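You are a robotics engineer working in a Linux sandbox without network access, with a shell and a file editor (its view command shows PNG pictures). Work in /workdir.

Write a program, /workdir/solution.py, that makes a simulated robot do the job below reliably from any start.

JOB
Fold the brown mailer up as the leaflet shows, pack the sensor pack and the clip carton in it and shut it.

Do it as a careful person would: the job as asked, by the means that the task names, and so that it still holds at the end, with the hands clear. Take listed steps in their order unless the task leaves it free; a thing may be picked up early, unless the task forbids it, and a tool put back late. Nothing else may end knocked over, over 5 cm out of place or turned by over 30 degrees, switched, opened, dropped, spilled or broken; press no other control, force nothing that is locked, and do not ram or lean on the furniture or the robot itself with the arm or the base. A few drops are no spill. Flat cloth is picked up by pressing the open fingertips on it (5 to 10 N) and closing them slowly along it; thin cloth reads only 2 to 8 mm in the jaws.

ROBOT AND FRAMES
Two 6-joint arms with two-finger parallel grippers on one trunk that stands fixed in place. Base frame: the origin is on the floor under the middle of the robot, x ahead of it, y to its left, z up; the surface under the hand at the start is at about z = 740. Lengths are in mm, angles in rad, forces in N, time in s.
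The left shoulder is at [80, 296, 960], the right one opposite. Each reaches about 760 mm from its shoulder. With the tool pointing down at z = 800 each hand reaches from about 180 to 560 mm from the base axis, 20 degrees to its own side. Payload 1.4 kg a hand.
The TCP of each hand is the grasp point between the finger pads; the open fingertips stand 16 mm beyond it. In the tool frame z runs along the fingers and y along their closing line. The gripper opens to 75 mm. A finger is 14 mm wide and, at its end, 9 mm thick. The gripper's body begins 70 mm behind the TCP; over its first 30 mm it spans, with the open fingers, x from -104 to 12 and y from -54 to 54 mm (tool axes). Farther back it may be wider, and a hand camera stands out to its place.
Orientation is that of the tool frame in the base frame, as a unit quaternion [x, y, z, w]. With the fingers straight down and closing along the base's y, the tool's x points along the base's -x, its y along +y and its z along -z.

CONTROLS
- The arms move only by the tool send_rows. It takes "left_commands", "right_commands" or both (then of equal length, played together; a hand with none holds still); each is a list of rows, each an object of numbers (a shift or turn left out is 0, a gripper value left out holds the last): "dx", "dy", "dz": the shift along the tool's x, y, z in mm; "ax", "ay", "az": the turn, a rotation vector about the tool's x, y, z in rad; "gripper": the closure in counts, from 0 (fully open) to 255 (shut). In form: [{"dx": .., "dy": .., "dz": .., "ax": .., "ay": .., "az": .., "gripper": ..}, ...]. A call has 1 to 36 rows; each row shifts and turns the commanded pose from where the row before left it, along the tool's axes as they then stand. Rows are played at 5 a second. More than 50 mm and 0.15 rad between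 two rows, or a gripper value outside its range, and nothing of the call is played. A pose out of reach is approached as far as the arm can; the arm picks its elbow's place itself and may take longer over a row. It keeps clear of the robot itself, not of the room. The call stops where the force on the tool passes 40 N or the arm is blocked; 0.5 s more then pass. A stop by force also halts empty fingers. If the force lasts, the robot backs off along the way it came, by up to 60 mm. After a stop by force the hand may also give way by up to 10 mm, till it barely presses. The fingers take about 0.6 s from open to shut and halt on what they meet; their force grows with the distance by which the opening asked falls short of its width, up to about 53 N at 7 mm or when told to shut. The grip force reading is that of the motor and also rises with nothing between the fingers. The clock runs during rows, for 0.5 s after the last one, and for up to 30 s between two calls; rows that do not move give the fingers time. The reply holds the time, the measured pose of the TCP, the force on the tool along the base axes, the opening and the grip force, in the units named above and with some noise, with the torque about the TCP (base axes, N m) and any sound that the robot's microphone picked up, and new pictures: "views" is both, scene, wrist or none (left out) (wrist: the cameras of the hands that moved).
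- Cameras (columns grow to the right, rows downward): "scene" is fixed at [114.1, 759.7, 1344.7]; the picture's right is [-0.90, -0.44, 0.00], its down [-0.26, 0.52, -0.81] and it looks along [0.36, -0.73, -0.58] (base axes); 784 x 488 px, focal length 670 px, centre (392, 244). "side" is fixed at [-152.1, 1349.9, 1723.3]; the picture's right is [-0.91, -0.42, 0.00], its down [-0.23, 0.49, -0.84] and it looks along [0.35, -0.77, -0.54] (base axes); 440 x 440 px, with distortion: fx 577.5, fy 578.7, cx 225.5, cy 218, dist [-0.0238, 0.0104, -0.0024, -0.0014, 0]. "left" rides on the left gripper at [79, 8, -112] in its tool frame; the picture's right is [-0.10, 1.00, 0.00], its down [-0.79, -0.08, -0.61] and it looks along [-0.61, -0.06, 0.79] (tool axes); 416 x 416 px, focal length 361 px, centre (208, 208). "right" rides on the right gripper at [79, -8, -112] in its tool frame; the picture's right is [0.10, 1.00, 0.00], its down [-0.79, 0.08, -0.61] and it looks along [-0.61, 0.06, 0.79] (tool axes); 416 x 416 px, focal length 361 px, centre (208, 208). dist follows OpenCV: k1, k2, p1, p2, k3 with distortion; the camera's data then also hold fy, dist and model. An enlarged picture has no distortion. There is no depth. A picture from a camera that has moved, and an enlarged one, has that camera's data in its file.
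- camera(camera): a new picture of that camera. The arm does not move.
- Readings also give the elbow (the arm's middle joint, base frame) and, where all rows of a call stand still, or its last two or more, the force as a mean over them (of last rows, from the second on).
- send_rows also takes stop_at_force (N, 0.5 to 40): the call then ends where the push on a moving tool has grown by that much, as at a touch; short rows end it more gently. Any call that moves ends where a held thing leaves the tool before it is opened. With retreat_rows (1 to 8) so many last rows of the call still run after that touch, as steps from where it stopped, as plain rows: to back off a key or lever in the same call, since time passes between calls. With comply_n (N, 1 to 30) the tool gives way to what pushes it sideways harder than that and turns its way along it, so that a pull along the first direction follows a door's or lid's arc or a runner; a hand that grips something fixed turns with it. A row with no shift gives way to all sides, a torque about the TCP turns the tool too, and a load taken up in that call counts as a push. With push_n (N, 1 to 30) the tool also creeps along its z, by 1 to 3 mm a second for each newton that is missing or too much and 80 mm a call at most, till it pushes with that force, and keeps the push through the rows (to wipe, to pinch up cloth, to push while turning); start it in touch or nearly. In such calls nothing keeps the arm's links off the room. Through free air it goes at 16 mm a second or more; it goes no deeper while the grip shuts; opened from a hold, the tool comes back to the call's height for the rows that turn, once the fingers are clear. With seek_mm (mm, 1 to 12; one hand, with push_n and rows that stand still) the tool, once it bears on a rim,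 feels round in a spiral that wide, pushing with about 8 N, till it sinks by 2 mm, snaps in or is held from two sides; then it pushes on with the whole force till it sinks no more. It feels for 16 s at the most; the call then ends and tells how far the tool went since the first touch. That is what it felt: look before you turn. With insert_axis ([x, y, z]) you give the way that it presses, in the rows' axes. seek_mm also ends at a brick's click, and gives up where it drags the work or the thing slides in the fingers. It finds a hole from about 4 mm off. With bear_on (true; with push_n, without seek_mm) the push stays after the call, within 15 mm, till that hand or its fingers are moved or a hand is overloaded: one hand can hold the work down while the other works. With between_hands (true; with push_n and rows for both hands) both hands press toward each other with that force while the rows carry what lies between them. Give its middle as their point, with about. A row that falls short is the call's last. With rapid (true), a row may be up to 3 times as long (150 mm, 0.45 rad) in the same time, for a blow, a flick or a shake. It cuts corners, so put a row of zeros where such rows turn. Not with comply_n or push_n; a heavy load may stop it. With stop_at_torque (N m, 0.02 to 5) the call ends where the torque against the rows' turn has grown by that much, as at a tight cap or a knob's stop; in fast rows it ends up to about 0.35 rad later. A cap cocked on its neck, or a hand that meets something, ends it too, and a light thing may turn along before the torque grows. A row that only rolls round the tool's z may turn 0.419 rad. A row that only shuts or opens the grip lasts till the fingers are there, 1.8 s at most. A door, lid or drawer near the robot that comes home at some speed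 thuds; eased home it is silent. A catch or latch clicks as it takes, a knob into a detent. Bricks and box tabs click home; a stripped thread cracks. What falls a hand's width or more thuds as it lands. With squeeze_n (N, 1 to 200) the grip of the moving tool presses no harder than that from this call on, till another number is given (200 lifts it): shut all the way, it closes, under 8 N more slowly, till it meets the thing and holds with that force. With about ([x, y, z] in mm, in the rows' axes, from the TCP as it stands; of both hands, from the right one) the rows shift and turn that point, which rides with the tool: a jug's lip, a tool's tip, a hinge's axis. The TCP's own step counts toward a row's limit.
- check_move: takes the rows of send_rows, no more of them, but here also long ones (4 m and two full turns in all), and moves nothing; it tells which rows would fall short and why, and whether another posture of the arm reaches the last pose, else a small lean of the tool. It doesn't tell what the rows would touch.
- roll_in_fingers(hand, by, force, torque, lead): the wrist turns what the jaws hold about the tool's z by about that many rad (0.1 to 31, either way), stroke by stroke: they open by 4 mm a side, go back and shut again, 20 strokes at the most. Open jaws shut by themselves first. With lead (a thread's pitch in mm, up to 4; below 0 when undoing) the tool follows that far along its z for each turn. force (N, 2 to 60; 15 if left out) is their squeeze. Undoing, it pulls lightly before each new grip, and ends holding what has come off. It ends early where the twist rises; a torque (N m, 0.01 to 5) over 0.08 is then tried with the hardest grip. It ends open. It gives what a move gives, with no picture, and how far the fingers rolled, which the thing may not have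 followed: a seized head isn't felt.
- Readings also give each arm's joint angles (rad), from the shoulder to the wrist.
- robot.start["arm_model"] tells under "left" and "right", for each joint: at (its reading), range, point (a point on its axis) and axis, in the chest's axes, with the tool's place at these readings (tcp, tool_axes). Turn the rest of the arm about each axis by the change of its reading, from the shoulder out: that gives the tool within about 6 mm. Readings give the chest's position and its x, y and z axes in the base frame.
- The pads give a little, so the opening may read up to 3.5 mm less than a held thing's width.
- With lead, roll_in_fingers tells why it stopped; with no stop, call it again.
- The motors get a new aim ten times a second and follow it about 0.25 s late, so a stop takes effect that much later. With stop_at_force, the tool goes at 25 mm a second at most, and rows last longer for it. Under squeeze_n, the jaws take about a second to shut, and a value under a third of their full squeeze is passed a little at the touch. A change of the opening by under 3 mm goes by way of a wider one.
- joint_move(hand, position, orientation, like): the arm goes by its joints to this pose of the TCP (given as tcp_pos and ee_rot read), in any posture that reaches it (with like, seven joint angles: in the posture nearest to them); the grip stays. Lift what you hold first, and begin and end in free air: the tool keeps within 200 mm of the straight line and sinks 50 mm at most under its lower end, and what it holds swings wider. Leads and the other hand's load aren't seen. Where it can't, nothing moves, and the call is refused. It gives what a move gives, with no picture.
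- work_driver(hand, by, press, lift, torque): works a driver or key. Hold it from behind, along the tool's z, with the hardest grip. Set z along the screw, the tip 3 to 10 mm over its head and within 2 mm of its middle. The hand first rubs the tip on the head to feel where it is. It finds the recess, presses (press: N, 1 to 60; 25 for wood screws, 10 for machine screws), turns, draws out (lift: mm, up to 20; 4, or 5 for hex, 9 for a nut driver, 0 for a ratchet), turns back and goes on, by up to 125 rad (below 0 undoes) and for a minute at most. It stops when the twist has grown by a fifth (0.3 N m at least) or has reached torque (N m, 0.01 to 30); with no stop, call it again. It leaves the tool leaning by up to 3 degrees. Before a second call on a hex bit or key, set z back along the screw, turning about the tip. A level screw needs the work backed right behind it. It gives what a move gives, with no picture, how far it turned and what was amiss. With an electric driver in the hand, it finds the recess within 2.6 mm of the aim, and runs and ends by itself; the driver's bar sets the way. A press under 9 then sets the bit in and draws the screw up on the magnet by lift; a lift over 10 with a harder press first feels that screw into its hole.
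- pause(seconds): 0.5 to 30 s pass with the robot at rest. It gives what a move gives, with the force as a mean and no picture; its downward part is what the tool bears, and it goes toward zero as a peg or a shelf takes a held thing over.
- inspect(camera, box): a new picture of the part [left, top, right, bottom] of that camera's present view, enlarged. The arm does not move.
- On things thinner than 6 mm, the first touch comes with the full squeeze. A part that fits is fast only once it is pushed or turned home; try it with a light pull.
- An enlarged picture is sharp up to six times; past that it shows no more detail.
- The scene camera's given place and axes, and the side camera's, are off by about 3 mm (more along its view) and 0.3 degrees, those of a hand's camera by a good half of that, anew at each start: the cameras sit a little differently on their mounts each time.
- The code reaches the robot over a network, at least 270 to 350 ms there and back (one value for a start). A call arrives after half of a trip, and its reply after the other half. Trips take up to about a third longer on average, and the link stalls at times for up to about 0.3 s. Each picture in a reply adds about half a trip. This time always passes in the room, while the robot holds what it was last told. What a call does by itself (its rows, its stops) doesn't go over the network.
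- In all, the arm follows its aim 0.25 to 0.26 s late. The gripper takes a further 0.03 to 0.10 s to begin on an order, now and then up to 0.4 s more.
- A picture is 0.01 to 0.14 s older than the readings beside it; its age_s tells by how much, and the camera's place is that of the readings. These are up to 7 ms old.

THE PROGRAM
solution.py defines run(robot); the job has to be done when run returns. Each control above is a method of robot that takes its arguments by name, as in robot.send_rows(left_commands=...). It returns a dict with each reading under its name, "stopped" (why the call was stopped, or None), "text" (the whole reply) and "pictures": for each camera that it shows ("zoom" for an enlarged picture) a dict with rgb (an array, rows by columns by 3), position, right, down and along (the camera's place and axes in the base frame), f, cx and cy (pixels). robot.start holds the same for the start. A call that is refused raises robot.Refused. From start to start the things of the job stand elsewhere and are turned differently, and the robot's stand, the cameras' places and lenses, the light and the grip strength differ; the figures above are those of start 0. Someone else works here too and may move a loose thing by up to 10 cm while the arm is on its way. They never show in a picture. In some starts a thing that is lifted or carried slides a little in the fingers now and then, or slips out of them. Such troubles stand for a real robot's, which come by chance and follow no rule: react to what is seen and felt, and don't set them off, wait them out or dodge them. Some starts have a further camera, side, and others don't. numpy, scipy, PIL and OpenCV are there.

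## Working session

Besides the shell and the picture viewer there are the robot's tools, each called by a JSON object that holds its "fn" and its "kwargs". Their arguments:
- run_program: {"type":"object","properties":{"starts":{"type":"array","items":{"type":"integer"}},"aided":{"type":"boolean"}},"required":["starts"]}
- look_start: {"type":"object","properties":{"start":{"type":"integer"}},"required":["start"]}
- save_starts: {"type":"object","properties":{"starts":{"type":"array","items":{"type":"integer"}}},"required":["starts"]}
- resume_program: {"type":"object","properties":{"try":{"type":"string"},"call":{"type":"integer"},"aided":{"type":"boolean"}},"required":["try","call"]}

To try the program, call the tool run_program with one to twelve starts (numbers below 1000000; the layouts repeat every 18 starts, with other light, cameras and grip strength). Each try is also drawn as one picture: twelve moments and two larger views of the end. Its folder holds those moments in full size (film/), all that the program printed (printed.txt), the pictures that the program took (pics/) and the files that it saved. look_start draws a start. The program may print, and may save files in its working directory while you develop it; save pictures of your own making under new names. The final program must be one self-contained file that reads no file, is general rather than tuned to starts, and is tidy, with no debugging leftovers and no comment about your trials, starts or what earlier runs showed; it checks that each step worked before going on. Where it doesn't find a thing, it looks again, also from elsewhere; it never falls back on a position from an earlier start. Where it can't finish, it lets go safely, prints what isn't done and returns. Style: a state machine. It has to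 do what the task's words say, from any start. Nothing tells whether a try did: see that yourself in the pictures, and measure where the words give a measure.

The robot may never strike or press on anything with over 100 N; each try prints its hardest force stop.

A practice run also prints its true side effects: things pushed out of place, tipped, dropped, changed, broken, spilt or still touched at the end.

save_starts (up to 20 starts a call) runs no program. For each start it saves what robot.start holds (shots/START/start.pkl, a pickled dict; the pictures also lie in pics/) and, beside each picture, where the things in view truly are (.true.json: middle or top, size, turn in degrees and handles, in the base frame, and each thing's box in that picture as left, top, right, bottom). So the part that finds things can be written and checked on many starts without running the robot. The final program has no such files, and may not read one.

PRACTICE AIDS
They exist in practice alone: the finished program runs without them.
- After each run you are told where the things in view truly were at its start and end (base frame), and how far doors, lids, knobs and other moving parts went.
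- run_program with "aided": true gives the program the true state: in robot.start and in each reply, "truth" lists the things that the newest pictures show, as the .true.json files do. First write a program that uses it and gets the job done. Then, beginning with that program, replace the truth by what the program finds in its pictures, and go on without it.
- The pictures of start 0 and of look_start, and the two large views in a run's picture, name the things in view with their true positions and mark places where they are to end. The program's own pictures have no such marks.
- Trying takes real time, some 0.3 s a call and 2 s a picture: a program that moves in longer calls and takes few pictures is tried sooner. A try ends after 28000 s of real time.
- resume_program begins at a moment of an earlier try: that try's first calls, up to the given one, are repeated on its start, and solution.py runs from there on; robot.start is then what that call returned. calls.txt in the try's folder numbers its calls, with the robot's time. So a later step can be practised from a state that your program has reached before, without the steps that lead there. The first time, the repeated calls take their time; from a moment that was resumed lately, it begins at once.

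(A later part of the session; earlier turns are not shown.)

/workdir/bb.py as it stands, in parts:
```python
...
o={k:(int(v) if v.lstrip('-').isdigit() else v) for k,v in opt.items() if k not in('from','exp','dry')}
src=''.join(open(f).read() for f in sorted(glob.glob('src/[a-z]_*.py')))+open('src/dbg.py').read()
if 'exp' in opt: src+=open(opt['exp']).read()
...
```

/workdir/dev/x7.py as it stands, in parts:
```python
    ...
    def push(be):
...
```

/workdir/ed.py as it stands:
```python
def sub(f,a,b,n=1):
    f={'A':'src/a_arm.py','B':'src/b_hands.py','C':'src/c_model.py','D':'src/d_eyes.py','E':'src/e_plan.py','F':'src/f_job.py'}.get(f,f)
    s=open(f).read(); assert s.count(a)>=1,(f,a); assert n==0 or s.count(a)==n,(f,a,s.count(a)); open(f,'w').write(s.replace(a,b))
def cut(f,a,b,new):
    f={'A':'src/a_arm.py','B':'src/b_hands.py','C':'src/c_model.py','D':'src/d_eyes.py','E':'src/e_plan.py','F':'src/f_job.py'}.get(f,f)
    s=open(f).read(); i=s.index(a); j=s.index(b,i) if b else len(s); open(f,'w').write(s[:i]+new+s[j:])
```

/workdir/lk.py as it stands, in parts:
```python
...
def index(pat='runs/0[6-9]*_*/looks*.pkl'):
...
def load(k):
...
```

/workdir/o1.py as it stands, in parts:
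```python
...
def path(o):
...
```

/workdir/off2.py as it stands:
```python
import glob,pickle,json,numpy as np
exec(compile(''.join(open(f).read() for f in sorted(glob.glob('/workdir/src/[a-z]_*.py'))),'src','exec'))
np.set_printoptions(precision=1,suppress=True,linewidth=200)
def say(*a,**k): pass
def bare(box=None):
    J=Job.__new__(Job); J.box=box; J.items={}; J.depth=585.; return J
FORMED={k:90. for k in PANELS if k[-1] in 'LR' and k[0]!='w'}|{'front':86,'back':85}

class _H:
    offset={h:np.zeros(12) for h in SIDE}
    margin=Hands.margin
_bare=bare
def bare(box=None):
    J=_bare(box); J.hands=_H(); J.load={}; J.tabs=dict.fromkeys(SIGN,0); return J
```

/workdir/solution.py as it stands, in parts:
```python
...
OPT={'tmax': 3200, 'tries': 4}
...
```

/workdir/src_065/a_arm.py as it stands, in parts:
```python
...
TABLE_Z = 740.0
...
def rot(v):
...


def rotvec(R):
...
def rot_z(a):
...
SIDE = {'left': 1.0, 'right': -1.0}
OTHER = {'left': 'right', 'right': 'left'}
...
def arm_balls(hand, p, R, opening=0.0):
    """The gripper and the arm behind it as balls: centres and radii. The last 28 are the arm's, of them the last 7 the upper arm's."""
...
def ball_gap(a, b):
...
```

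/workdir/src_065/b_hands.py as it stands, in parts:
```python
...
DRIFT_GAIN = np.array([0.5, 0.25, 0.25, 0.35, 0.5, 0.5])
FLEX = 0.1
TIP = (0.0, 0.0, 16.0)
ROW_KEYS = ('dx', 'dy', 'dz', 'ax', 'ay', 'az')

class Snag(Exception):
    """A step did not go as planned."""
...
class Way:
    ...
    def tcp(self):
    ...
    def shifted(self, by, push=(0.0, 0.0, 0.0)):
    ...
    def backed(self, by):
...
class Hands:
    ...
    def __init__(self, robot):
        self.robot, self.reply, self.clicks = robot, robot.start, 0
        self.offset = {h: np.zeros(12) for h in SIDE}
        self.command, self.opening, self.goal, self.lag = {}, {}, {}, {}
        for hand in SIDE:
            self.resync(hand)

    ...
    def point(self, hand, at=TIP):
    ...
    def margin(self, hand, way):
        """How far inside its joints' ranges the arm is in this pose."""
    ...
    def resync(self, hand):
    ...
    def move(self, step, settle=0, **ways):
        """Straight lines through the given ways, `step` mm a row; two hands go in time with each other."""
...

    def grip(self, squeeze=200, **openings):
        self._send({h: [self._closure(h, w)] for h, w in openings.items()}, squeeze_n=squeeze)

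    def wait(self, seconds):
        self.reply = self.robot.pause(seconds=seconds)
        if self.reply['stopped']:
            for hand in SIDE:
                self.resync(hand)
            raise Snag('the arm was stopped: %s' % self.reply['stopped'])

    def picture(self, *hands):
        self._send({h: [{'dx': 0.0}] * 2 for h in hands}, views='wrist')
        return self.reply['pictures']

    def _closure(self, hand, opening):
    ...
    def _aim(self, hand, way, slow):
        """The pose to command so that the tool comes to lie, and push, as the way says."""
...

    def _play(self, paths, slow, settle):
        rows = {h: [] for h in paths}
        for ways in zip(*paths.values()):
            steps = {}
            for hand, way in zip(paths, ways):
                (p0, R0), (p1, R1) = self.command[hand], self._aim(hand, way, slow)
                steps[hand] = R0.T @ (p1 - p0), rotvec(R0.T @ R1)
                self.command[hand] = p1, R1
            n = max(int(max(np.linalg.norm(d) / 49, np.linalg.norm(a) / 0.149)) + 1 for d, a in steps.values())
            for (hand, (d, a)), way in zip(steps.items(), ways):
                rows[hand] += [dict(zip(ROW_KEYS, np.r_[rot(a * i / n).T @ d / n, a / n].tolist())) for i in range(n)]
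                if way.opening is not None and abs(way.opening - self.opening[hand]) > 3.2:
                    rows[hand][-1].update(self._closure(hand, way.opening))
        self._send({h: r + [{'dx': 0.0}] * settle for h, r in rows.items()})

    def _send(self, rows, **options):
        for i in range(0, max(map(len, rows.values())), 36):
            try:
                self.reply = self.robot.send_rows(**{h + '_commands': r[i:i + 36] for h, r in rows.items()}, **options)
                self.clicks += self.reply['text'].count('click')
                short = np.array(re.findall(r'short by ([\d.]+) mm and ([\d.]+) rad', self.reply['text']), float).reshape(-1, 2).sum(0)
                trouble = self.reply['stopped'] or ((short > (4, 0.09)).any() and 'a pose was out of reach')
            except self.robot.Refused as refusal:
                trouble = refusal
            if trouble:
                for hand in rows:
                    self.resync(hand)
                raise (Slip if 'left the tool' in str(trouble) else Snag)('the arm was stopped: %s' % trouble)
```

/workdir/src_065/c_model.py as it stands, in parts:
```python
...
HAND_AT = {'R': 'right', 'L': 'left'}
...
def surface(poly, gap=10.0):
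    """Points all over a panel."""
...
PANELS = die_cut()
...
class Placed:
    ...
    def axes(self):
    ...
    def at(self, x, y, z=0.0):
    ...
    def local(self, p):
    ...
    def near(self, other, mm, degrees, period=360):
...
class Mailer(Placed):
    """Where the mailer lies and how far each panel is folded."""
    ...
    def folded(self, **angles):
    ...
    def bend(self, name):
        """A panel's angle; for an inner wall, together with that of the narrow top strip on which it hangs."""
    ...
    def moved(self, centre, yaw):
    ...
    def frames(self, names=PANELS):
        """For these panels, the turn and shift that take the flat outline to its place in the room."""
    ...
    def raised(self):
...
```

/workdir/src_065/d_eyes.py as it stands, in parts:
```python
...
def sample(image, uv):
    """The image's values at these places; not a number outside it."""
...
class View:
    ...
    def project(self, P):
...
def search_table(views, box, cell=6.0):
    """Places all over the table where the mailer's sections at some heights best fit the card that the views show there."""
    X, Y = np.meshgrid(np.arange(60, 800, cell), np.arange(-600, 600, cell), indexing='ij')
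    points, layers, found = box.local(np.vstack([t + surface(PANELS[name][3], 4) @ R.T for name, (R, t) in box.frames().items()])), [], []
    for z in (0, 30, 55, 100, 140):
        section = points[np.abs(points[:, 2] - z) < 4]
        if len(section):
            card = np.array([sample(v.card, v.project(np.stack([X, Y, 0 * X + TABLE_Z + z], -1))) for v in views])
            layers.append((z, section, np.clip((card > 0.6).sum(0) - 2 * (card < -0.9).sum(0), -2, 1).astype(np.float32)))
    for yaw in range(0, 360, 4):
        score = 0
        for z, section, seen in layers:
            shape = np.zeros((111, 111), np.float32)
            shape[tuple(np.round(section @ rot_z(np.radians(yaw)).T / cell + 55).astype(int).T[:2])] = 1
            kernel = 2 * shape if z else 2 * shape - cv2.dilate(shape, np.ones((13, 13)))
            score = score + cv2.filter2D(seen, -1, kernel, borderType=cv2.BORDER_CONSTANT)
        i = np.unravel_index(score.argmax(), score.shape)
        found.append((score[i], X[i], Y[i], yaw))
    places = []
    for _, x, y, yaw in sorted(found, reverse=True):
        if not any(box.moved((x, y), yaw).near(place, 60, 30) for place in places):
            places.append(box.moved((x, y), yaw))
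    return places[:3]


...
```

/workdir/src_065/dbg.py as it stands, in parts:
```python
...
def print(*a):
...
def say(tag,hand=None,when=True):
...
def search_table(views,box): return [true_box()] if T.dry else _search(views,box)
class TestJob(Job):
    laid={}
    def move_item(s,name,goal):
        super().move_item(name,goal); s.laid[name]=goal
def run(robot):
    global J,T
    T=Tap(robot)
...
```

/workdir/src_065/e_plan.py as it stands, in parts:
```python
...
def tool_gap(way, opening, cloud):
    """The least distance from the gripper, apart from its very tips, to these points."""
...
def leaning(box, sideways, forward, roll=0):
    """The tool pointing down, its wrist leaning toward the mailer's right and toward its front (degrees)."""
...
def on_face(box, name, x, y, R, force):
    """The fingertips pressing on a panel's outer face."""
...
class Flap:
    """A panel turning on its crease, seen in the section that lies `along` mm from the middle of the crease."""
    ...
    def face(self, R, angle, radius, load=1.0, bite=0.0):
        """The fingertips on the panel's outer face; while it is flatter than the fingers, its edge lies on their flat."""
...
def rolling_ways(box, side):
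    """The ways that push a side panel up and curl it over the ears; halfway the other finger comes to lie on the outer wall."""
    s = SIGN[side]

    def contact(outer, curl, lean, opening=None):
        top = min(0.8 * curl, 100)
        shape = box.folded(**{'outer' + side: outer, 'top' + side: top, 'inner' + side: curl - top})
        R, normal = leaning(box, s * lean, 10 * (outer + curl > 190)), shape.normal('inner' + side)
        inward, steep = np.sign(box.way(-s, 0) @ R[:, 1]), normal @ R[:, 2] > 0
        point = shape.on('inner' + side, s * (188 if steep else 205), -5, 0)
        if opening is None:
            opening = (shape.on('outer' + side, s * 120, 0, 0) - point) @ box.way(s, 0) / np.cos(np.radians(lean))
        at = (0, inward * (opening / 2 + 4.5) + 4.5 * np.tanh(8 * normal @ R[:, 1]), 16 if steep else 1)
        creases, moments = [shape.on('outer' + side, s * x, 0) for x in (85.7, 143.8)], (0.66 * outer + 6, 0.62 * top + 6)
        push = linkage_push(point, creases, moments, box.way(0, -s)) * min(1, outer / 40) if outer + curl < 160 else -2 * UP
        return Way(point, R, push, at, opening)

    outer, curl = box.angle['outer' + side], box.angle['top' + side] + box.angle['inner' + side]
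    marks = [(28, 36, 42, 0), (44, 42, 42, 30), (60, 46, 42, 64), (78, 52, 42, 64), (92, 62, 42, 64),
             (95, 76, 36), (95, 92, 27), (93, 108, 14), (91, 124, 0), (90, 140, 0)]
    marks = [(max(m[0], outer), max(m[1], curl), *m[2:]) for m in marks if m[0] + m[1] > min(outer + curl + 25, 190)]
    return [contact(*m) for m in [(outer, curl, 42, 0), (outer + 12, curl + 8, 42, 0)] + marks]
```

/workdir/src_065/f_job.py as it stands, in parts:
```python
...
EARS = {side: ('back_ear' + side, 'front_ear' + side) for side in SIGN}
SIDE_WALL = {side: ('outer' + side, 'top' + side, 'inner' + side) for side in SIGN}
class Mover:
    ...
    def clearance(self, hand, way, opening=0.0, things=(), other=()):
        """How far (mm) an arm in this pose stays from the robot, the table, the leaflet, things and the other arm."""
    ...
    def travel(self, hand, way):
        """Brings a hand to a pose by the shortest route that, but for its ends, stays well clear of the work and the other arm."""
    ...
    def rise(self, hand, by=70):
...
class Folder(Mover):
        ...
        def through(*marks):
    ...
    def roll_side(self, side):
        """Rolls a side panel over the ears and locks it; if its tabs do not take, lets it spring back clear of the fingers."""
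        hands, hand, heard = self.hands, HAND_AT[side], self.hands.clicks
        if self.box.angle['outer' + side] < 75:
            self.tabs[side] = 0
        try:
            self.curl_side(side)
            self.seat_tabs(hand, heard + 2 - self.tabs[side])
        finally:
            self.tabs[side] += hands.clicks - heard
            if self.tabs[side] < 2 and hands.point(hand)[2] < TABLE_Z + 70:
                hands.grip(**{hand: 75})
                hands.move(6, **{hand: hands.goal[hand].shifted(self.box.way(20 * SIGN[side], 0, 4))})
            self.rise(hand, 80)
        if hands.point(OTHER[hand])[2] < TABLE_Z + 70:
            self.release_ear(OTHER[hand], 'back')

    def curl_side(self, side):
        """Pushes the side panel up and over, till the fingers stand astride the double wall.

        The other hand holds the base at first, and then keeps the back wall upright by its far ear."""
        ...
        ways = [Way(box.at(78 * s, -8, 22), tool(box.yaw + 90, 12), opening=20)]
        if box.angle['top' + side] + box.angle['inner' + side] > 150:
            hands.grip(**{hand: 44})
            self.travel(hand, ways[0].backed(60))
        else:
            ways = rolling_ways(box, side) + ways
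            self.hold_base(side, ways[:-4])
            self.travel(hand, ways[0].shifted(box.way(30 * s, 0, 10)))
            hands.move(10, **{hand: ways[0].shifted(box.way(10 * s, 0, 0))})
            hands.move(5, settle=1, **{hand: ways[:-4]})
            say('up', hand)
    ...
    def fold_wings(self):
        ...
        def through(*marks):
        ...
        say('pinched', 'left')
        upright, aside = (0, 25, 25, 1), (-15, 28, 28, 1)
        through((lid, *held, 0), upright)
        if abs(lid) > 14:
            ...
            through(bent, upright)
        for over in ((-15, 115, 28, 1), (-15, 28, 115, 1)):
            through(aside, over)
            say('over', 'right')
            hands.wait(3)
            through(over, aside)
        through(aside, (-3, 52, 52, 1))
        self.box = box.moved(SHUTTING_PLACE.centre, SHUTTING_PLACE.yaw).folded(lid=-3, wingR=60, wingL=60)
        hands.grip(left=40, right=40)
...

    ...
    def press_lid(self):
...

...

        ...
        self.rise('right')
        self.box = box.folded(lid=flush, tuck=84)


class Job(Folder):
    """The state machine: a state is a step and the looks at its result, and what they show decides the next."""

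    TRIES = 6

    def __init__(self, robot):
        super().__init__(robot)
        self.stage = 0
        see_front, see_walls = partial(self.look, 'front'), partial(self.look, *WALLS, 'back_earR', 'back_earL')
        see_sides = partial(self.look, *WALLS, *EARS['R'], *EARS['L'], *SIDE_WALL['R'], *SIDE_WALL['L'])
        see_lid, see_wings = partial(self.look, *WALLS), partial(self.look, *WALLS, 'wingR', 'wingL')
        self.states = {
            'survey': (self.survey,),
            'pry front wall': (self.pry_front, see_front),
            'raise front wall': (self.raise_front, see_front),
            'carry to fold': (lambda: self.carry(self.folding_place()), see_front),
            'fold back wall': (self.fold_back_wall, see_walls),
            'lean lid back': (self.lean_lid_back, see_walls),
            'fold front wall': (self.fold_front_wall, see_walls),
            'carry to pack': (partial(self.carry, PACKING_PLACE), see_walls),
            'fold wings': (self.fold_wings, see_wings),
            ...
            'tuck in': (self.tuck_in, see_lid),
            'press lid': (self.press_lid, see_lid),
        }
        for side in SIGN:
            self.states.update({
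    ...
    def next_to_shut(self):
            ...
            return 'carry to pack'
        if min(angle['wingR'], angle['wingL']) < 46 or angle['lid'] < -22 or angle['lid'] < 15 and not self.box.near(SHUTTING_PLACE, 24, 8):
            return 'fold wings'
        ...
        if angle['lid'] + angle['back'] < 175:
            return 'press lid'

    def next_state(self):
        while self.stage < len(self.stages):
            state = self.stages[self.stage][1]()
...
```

```bash
cd /workdir && export OMP_NUM_THREADS=1 OPENBLAS_NUM_THREADS=1 && cat > e1.py <<'E'
from ed import *
sub('B',"self.robot, self.reply, self.clicks = robot, robot.start, 0","self.robot, self.reply, self.clicks, self.jolts = robot, robot.start, 0, 0")
sub('B',"FLEX = 0.1\n","FLEX = 0.1\nMOST_JOLTS = 6\n")
cut('B','    def grip(self','    def picture(','''    def grip(self, squeeze=200, **openings):
        if self._send({h: [self._closure(h, w)] for h, w in openings.items()}, squeeze_n=squeeze):
            self.grip(squeeze, **openings)

    def wait(self, seconds):
        if self._call(self.robot.pause, (), seconds=seconds):
            self.wait(seconds)

''')
cut('B','    def _play(self',None,'''    def _play(self, paths, slow, settle):
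        rows, reached = {h: [] for h in paths}, []
        for k, ways in enumerate(zip(*paths.values())):
            steps = {}
            for hand, way in zip(paths, ways):
                (p0, R0), (p1, R1) = self.command[hand], self._aim(hand, way, slow)
                steps[hand] = R0.T @ (p1 - p0), rotvec(R0.T @ R1)
                self.command[hand] = p1, R1
            n = max(int(max(np.linalg.norm(d) / 49, np.linalg.norm(a) / 0.149)) + 1 for d, a in steps.values())
            reached += [k] * n
            for (hand, (d, a)), way in zip(steps.items(), ways):
                rows[hand] += [dict(zip(ROW_KEYS, np.r_[rot(a * i / n).T @ d / n, a / n].tolist())) for i in range(n)]
                if way.opening is not None and abs(way.opening - self.opening[hand]) > 3.2:
                    rows[hand][-1].update(self._closure(hand, way.opening))
        row = self._send({h: r + [{'dx': 0.0}] * settle for h, r in rows.items()})
        if row:
            self._play({h: path[reached[:row][-1]:] for h, path in paths.items()}, slow, settle)

    def _send(self, rows, **options):
        """Plays these rows; tells the number of the one that a jolt has cut short, or None."""
        for i in range(0, max(map(len, rows.values())), 36):
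            row = self._call(self.robot.send_rows, rows, **{h + '_commands': r[i:i + 36] for h, r in rows.items()}, **options)
            if row:
                return i + row

    def _call(self, control, moving, **arguments):
        """Calls the robot. If a jolt in a hand that only holds stops the call, sets that hand down again and tells the row."""
        try:
            self.reply = control(**arguments)
            self.clicks += self.reply['text'].count('click')
            short = np.array(re.findall(r'short by ([\\d.]+) mm and ([\\d.]+) rad', self.reply['text']), float).reshape(-1, 2).sum(0)
            trouble = self.reply['stopped'] or ((short > (4, 0.09)).any() and 'a pose was out of reach')
        except self.robot.Refused as refusal:
            trouble = str(refusal)
        if trouble:
            stopped = {h: self.goal[h] for h in SIDE if h in moving or '(%s hand)' % h in trouble}
            holds = {h: way for h, way in stopped.items() if h not in moving and 'the force' in trouble and np.any(way.push)}
            for hand in stopped:
                self.resync(hand)
            if not holds or self.jolts >= MOST_JOLTS:
                raise (Slip if 'left the tool' in trouble else Snag)('the arm was stopped: %s' % trouble)
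            self.jolts += 1
            self.move(5, settle=1, **holds)
            return max([1] + [int(row) for row in re.findall(r'in row (\\d+)', trouble)])

''')
sub('E','''    outer, curl = box.angle['outer' + side], box.angle['top' + side] + box.angle['inner' + side]
''','''    def behind(outer):
        R = leaning(box, s * 42, 0)
        way = Flap(box, 'outer' + side).face(R, outer, np.interp(outer, (15, 40), (50, 42)))
        return replace(way, at=(0, 36 * np.sign(box.way(s, 0) @ R[:, 1]), way.at[2]), opening=72)

    outer, curl = box.angle['outer' + side], box.bend('inner' + side)
    if curl > 70:
        last = [contact(93, max(curl, 108), 14), contact(91, max(curl, 124), 0), contact(90, max(curl, 140), 0)]
        return [behind(angle) for angle in np.linspace(outer, 93, 6)] + last
''')
sub('E','''    """The ways that push a side panel up and curl it over the ears; halfway the other finger comes to lie on the outer wall."""''',
'''    """The ways that push a side panel up and curl it over the ears; halfway the other finger comes to lie on the outer wall.

    A panel that is curled already is raised by that finger alone."""''')
sub('F','''        if box.angle['top' + side] + box.angle['inner' + side] > 150:
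''','''        if box.bend('inner' + side) > 150 and box.angle['outer' + side] > 75:
''')
sub('F','''            self.travel(hand, ways[0].shifted(box.way(30 * s, 0, 10)))
            hands.move(10, **{hand: ways[0].shifted(box.way(10 * s, 0, 0))})
''','''            start = ways[0].shifted(box.way(8 * s, 0, 0))
            hands.grip(**{hand: start.opening})
            self.travel(hand, start.backed(45))
            hands.move(10, **{hand: start})
''')
sub('F','''            self.rise(hand, 80)
        if hands.point(OTHER''','''            if not self.tabs[side] and self.box.angle['outer' + side] > 75:
                self.box = self.box.folded(**dict(zip(SIDE_WALL[side], (50, 57, 56))))
            self.rise(hand, 80)
        if hands.point(OTHER''')
sub('F','''        for over in ((-15, 115, 28, 1), (-15, 28, 115, 1)):
            through(aside, over)
            say('over', 'right')
            hands.wait(3)
            through(over, aside)
        through(aside, (-3, 52, 52, 1))
''','''        for over, back in (((-15, 122, 30, 1), aside), ((-15, 30, 122, 1), (-3, 52, 56, 1))):
            through(aside, over)
            say('over', 'right')
            hands.wait(6)
            through(over, back)
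''')
sub('F',"(0, 25, 25, 1), (-15, 28, 28, 1)","(0, 25, 25, 1), (-15, 30, 30, 1)")
sub('F',"angle['wingL']) < 46 or","angle['wingL']) < (48 if angle['tuck'] < 40 else 43) or")
sub('F','''        self.box = box.folded(lid=flush, tuck=84)
''','''        self.box = box.folded(lid=flush, tuck=84)

    def square_box(self):
        """Squeezes the shut box between the hands, which stands its back wall upright."""
        hands, box = self.hands, self.box

        def walls(back, force, off=0.0):
            ways = {'left': on_face(box.folded(back=back), 'back', 0, 97, leaning(box, -38, -12, -90), force),
                    'right': on_face(box, 'front', 0, -95, leaning(box, 38, 12, 90), force)}
            return {hand: way.shifted(box.way(0, SIDE[hand] * off), way.push) for hand, way in ways.items()}

        for hand, way in walls(box.angle['back'], 0, 14).items():
            self.travel(hand, way.backed(45))
            hands.move(12, **{hand: way})
        for back, force in ((box.angle['back'], 0), (91, 2), (91, 4.5)):
            hands.move(4, settle=1, **walls(back, force))
        say('squeezed', 'right')
        hands.wait(3)
        hands.move(4, **walls(88, 0))
        hands.move(6, **walls(88, 0, 12))
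        hands.move(15, **{hand: hands.goal[hand].backed(60) for hand in SIDE})
        self.box = box.folded(back=91, lid=91, tuck=88)
''')
sub('F','''            'press lid': (self.press_lid, see_lid),
''','''            'press lid': (self.press_lid, see_lid),
            'square box': (self.square_box, see_lid),
''')
sub('F','''            return 'press lid'
''','''            return 'press lid'
        if angle['back'] < 87.5 and self.visits['square box'] < 2:
            return 'square box'
''')
sub('src/dbg.py',"class TestJob(Job):\n    laid={}\n","""class TestJob(Job):
    laid={}
    def seat_tabs(s,hand,clicks):
        if OPT.get('spring') and s.visits['roll side '+hand[0].upper()]==1 and (hand=='right')==(int(abs(s.eyes.mounts['scene'][0])*1000)%2==0): s.hands.grip(45,**{hand:0}); raise Snag('injected')
        super().seat_tabs(hand,clicks)
""")
E
python3 e1.py && cat > t_w.py <<'E'
from off2 import *
b=Mailer((392,0),-90).folded(**FORMED).folded(back=84,lid=98,tuck=81,wingR=89,wingL=89); J=bare(b)
L=on_face(b,'back',0,97,leaning(b,-38,-12,-90),0)
for lean in (25,38):
  for roll in (90,-90):
    w=on_face(b,'front',0,-95,leaning(b,lean,12,roll),0); pts=b.raised(); pts=pts[np.linalg.norm(pts-w.p,axis=1)>14]
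    print(lean,roll,round(250*J.hands.margin('right',w)),round(J.clearance('right',w,0,())),round(tool_gap(w,0,pts),1),round(ball_gap(arm_balls('right',w.tcp(),w.R),arm_balls('left',L.tcp(),L.R))))
print('L',round(250*J.hands.margin('left',L)),tool_gap(L,0,b.raised()[np.linalg.norm(b.raised()-L.p,axis=1)>14]))
for side in 'RL':
  for st in ((52,57,56),(15,58,56),(30,50,40)):
    b=Mailer((420,0),-90).folded(front=86,back=84,lid=-44,**dict.fromkeys(EARS['R']+EARS['L'],92)).folded(**dict(zip(SIDE_WALL[side],st))); J=bare(b); h=HAND_AT[side]
    W=rolling_ways(b,side)
    print(side,st,[round(250*J.hands.margin(h,w)) for w in W],[round(J.clearance(h,w,w.opening)) for w in W])
    if side=='R':
        for w in W: print('   ',[b.local(w.tcp()+w.R@[0,y*w.opening/2,16])[[0,2]].round() for y in (-1,1)],round(w.opening),np.round(w.push@b.axes(),1))
E
python3 t_w.py
```

```text
25 90 231 50 3.4 68
25 -90 -70 50 2.8 83
38 90 182 50 3.4 82
38 -90 -75 50 0.0 101
L 123 2.6505169727452706
R (52, 57, 56) [206, 207, 208, 208, 209, 210, 263, 208, 216] [50, 50, 50, 50, 50, 50, 50, 50, 50]
    [array([112.,  33.]), array([59., 82.])] 72 [0. 0. 0.]
    [array([107.,  37.]), array([54., 85.])] 72 [-0.2  0.   0.1]
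    [array([102.,  40.]), array([49., 88.])] 72 [-0.5 -0.   0.2]
    [array([96., 42.]), array([43., 90.])] 72 [-0.8  0.   0.2]
    [array([91., 43.]), array([37., 91.])] 72 [-1.1 -0.   0.1]
    [array([85., 43.]), array([31., 91.])] 72 [-1.4  0.  -0.1]
    [array([85., 32.]), array([42., 42.])] 44 [ 0.  0. -2.]
    [array([86., 37.]), array([47., 37.])] 39 [ 0.  0. -2.]
    [array([87., 29.]), array([55., 29.])] 32 [ 0.  0. -2.]
R (15, 58, 56) [204, 205, 206, 207, 208, 210, 264, 208, 216] [48, 50, 50, 50, 50, 50, 50, 50, 50]
    [array([136.,  10.]), array([83., 58.])] 72 [0. 0. 0.]
    [array([127.,  21.]), array([73., 69.])] 72 [-0.2 -0.   0.3]
    [array([115.,  31.]), array([62., 79.])] 72 [-0.5 -0.   0.4]
    [array([106.,  38.]), array([53., 86.])] 72 [-1.  -0.   0.5]
    [array([96., 42.]), array([42., 90.])] 72 [-1.3  0.   0.3]
    [array([85., 43.]), array([31., 91.])] 72 [-1.6  0.  -0.1]
    [array([85., 31.]), array([42., 42.])] 44 [ 0.  0. -2.]
    [array([86., 37.]), array([47., 37.])] 39 [ 0.  0. -2.]
    [array([87., 29.]), array([55., 29.])] 32 [ 0.  0. -2.]
R (30, 50, 40) [205, 206, 207, 207, 209, 210, 261, 208, 216] [50, 50, 50, 50, 50, 50, 50, 50, 50]
    [array([127.,  20.]), array([74., 69.])] 72 [0. 0. 0.]
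    [array([118.,  28.]), array([64., 77.])] 72 [-0.2  0.   0.2]
    [array([110.,  35.]), array([57., 83.])] 72 [-0.7 -0.   0.5]
    [array([102.,  40.]), array([49., 88.])] 72 [-1.1  0.   0.5]
    [array([94., 42.]), array([40., 90.])] 72 [-1.4 -0.   0.2]
    [array([85., 43.]), array([31., 91.])] 72 [-1.6  0.  -0.1]
    [array([85., 35.]), array([41., 46.])] 46 [ 0.  0. -2.]
    [array([86., 37.]), array([47., 37.])] 39 [ 0.  0. -2.]
    [array([87., 29.]), array([55., 29.])] 32 [ 0.  0. -2.]
L (52, 57, 56) [206, 207, 208, 208, 209, 210, 263, 208, 216] [50, 50, 50, 50, 50, 50, 50, 50, 50]
L (15, 58, 56) [204, 205, 206, 207, 208, 210, 264, 208, 216] [48, 50, 50, 50, 50, 50, 50, 50, 50]
L (30, 50, 40) [205, 206, 207, 207, 209, 210, 261, 208, 216] [50, 50, 50, 50, 50, 50, 50, 50, 50]
```

```bash
cd /workdir && export OMP_NUM_THREADS=1 OPENBLAS_NUM_THREADS=1 && cat > t1.py <<'E'
exec(open('/workdir/lk.py').read())
import re,collections,multiprocessing as mp
cv2.setNumThreads(1)
def search2(views, box, cell=6.0, neg=0.5, dz=20):
    X, Y = np.meshgrid(np.arange(60, 800, cell), np.arange(-600, 600, cell), indexing='ij')
    points, layers, found = box.local(np.vstack([t + surface(PANELS[name][3], 4) @ R.T for name, (R, t) in box.frames().items()])), [], []
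    for z in range(dz * (min(box.angle['outerR'], box.angle['outerL']) > 60), 200, dz):
        section = points[np.abs(points[:, 2] - z) < (dz / 2 if z else 4)]
        if len(section):
            card = np.array([sample(v.card, v.project(np.stack([X, Y, 0 * X + TABLE_Z + z], -1))) for v in views])
            layers.append((z, section, np.clip((card > 0.6).sum(0)*K - 2 * (card < -0.9).sum(0), -2, 1).astype(np.float32)))
    for yaw in range(0, 360, 4):
        score = 0
        for z, section, seen in layers:
            shape = np.zeros((111, 111), np.float32)
            shape[tuple(np.round(section @ rot_z(np.radians(yaw)).T / cell + 55).astype(int).T[:2])] = 1
            kernel = 2 * shape - (neg if z else 1) * cv2.dilate(shape, np.ones((13, 13)))
            score = score + cv2.filter2D(seen, -1, kernel, borderType=cv2.BORDER_CONSTANT)
        i = np.unravel_index(score.argmax(), score.shape)
        found.append((score[i], X[i], Y[i], yaw))
    places = []
    for _, x, y, yaw in sorted(found, reverse=True):
        if not any(box.moved((x, y), yaw).near(place, 60, 30) for place in places):
            places.append(box.moved((x, y), yaw))
    return places[:3]
K=1
I=index(); keys=[k for k,v in I.items() if v[0]=='box' and v[2] and re.search('65_(43|49|51|54)|63_(38|42)@59',k)]
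keys=keys[::2]+['63_38@593','63_42@593']
def one(k):
    global K
    l=load(k); t=l['truth']; r=[]
    for K,f in ((1,search_table),(1,partial(search2,neg=0)),(1,partial(search2,neg=0.3)),(.3,partial(search2,neg=0)),(.3,partial(search2,neg=0.3))):
        r.append(([i for i,p in enumerate(f(l['views'],t)) if p.near(t,30,10)]+['-'])[0])
    return I[k][1][:10],''.join(map(str,r))
with mp.Pool(2) as p: R=p.map(one,keys,1)
D=collections.defaultdict(list)
for s,r in R: D[s].append(r)
for s,v in D.items(): print(s,*v)
E
time python3 t1.py
```

```text
fold wings -0100 00-0- 0--0- 00-0- 0--0- -0100 -0000
park senso 00000
pry front  00000 00000 00000 00000
carry to f 00000 01000 00000
lean lid b 00000 00000 00000
carry to p 00000 00000 00000 00000
fold ears  00000 00000 00000 00000
pry side R 00000 00000 00000
pry side L 00000 00000
pack senso 00000 0-000 00000
lower lid 00000 0-0-0 00000
press lid 11111 1-111 00000
park clip  00000 00000 00000
square wal 00000
roll side  00000 0-000 00000 00000
raise fron 00000
fold back  00000
fold front 00000
real	2m21.323s
user	4m37.311s
sys	0m0.637s
```

```bash
cd /workdir && export OMP_NUM_THREADS=1 OPENBLAS_NUM_THREADS=1 && cat > e1.py <<'E'
from ed import *
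sub('D','''    for z in (0, 30, 55, 100, 140):
        section = points[np.abs(points[:, 2] - z) < 4]
''','''    for z in range(20 if min(box.angle['outerR'], box.angle['outerL']) > 60 else 0, 200, 20):
        section = points[np.abs(points[:, 2] - z) < (10 if z else 4)]
''')
sub('D',"np.clip((card > 0.6).sum(0) - 2 *","np.clip((0.3 if z else 1) * (card > 0.6).sum(0) - 2 *")
E
python3 e1.py && sed -i 's/for K,f in ((1,search_table),.*/for K,f in ((1,search_table),):/; s/keys=keys\[::2\]/keys=keys[1::2]/' t1.py && python3 t1.py | tr '\n' ';' ; python3 bb.py tmax=3400 tries=4 spring=1 dry=56
```

```text
fold wings 0 0 0;park clip  0;raise fron 0 0 0;fold back  0 0 0;fold front 0 0 0;fold ears  0 0 0 0;square wal 0 0 0;roll side  0 0 0 0 0 0;pack clip  0 0 0;fold tuck 0 - 0 0;tuck in 0 - 0;park senso 0 0 0;pry front  0 0 0 0;carry to p 0 0;pry side R 0;pry side L 0;pack senso 0;carry to f 0;lean lid b 0;== dry 56
@399 ROLL SIDE R
  #409 ear holder 30  
roll side R: injected
@441 ROLL SIDE R
  #450 ear holder 30  
@508 ROLL SIDE L
  #518 ear holder 30  
@646 FOLD TUCK
  #646 holder 11  
@746 SQUARE BOX
END #771 t=0 cpu=20 real=4940..4960 | 440,150,-114 
margins 
```

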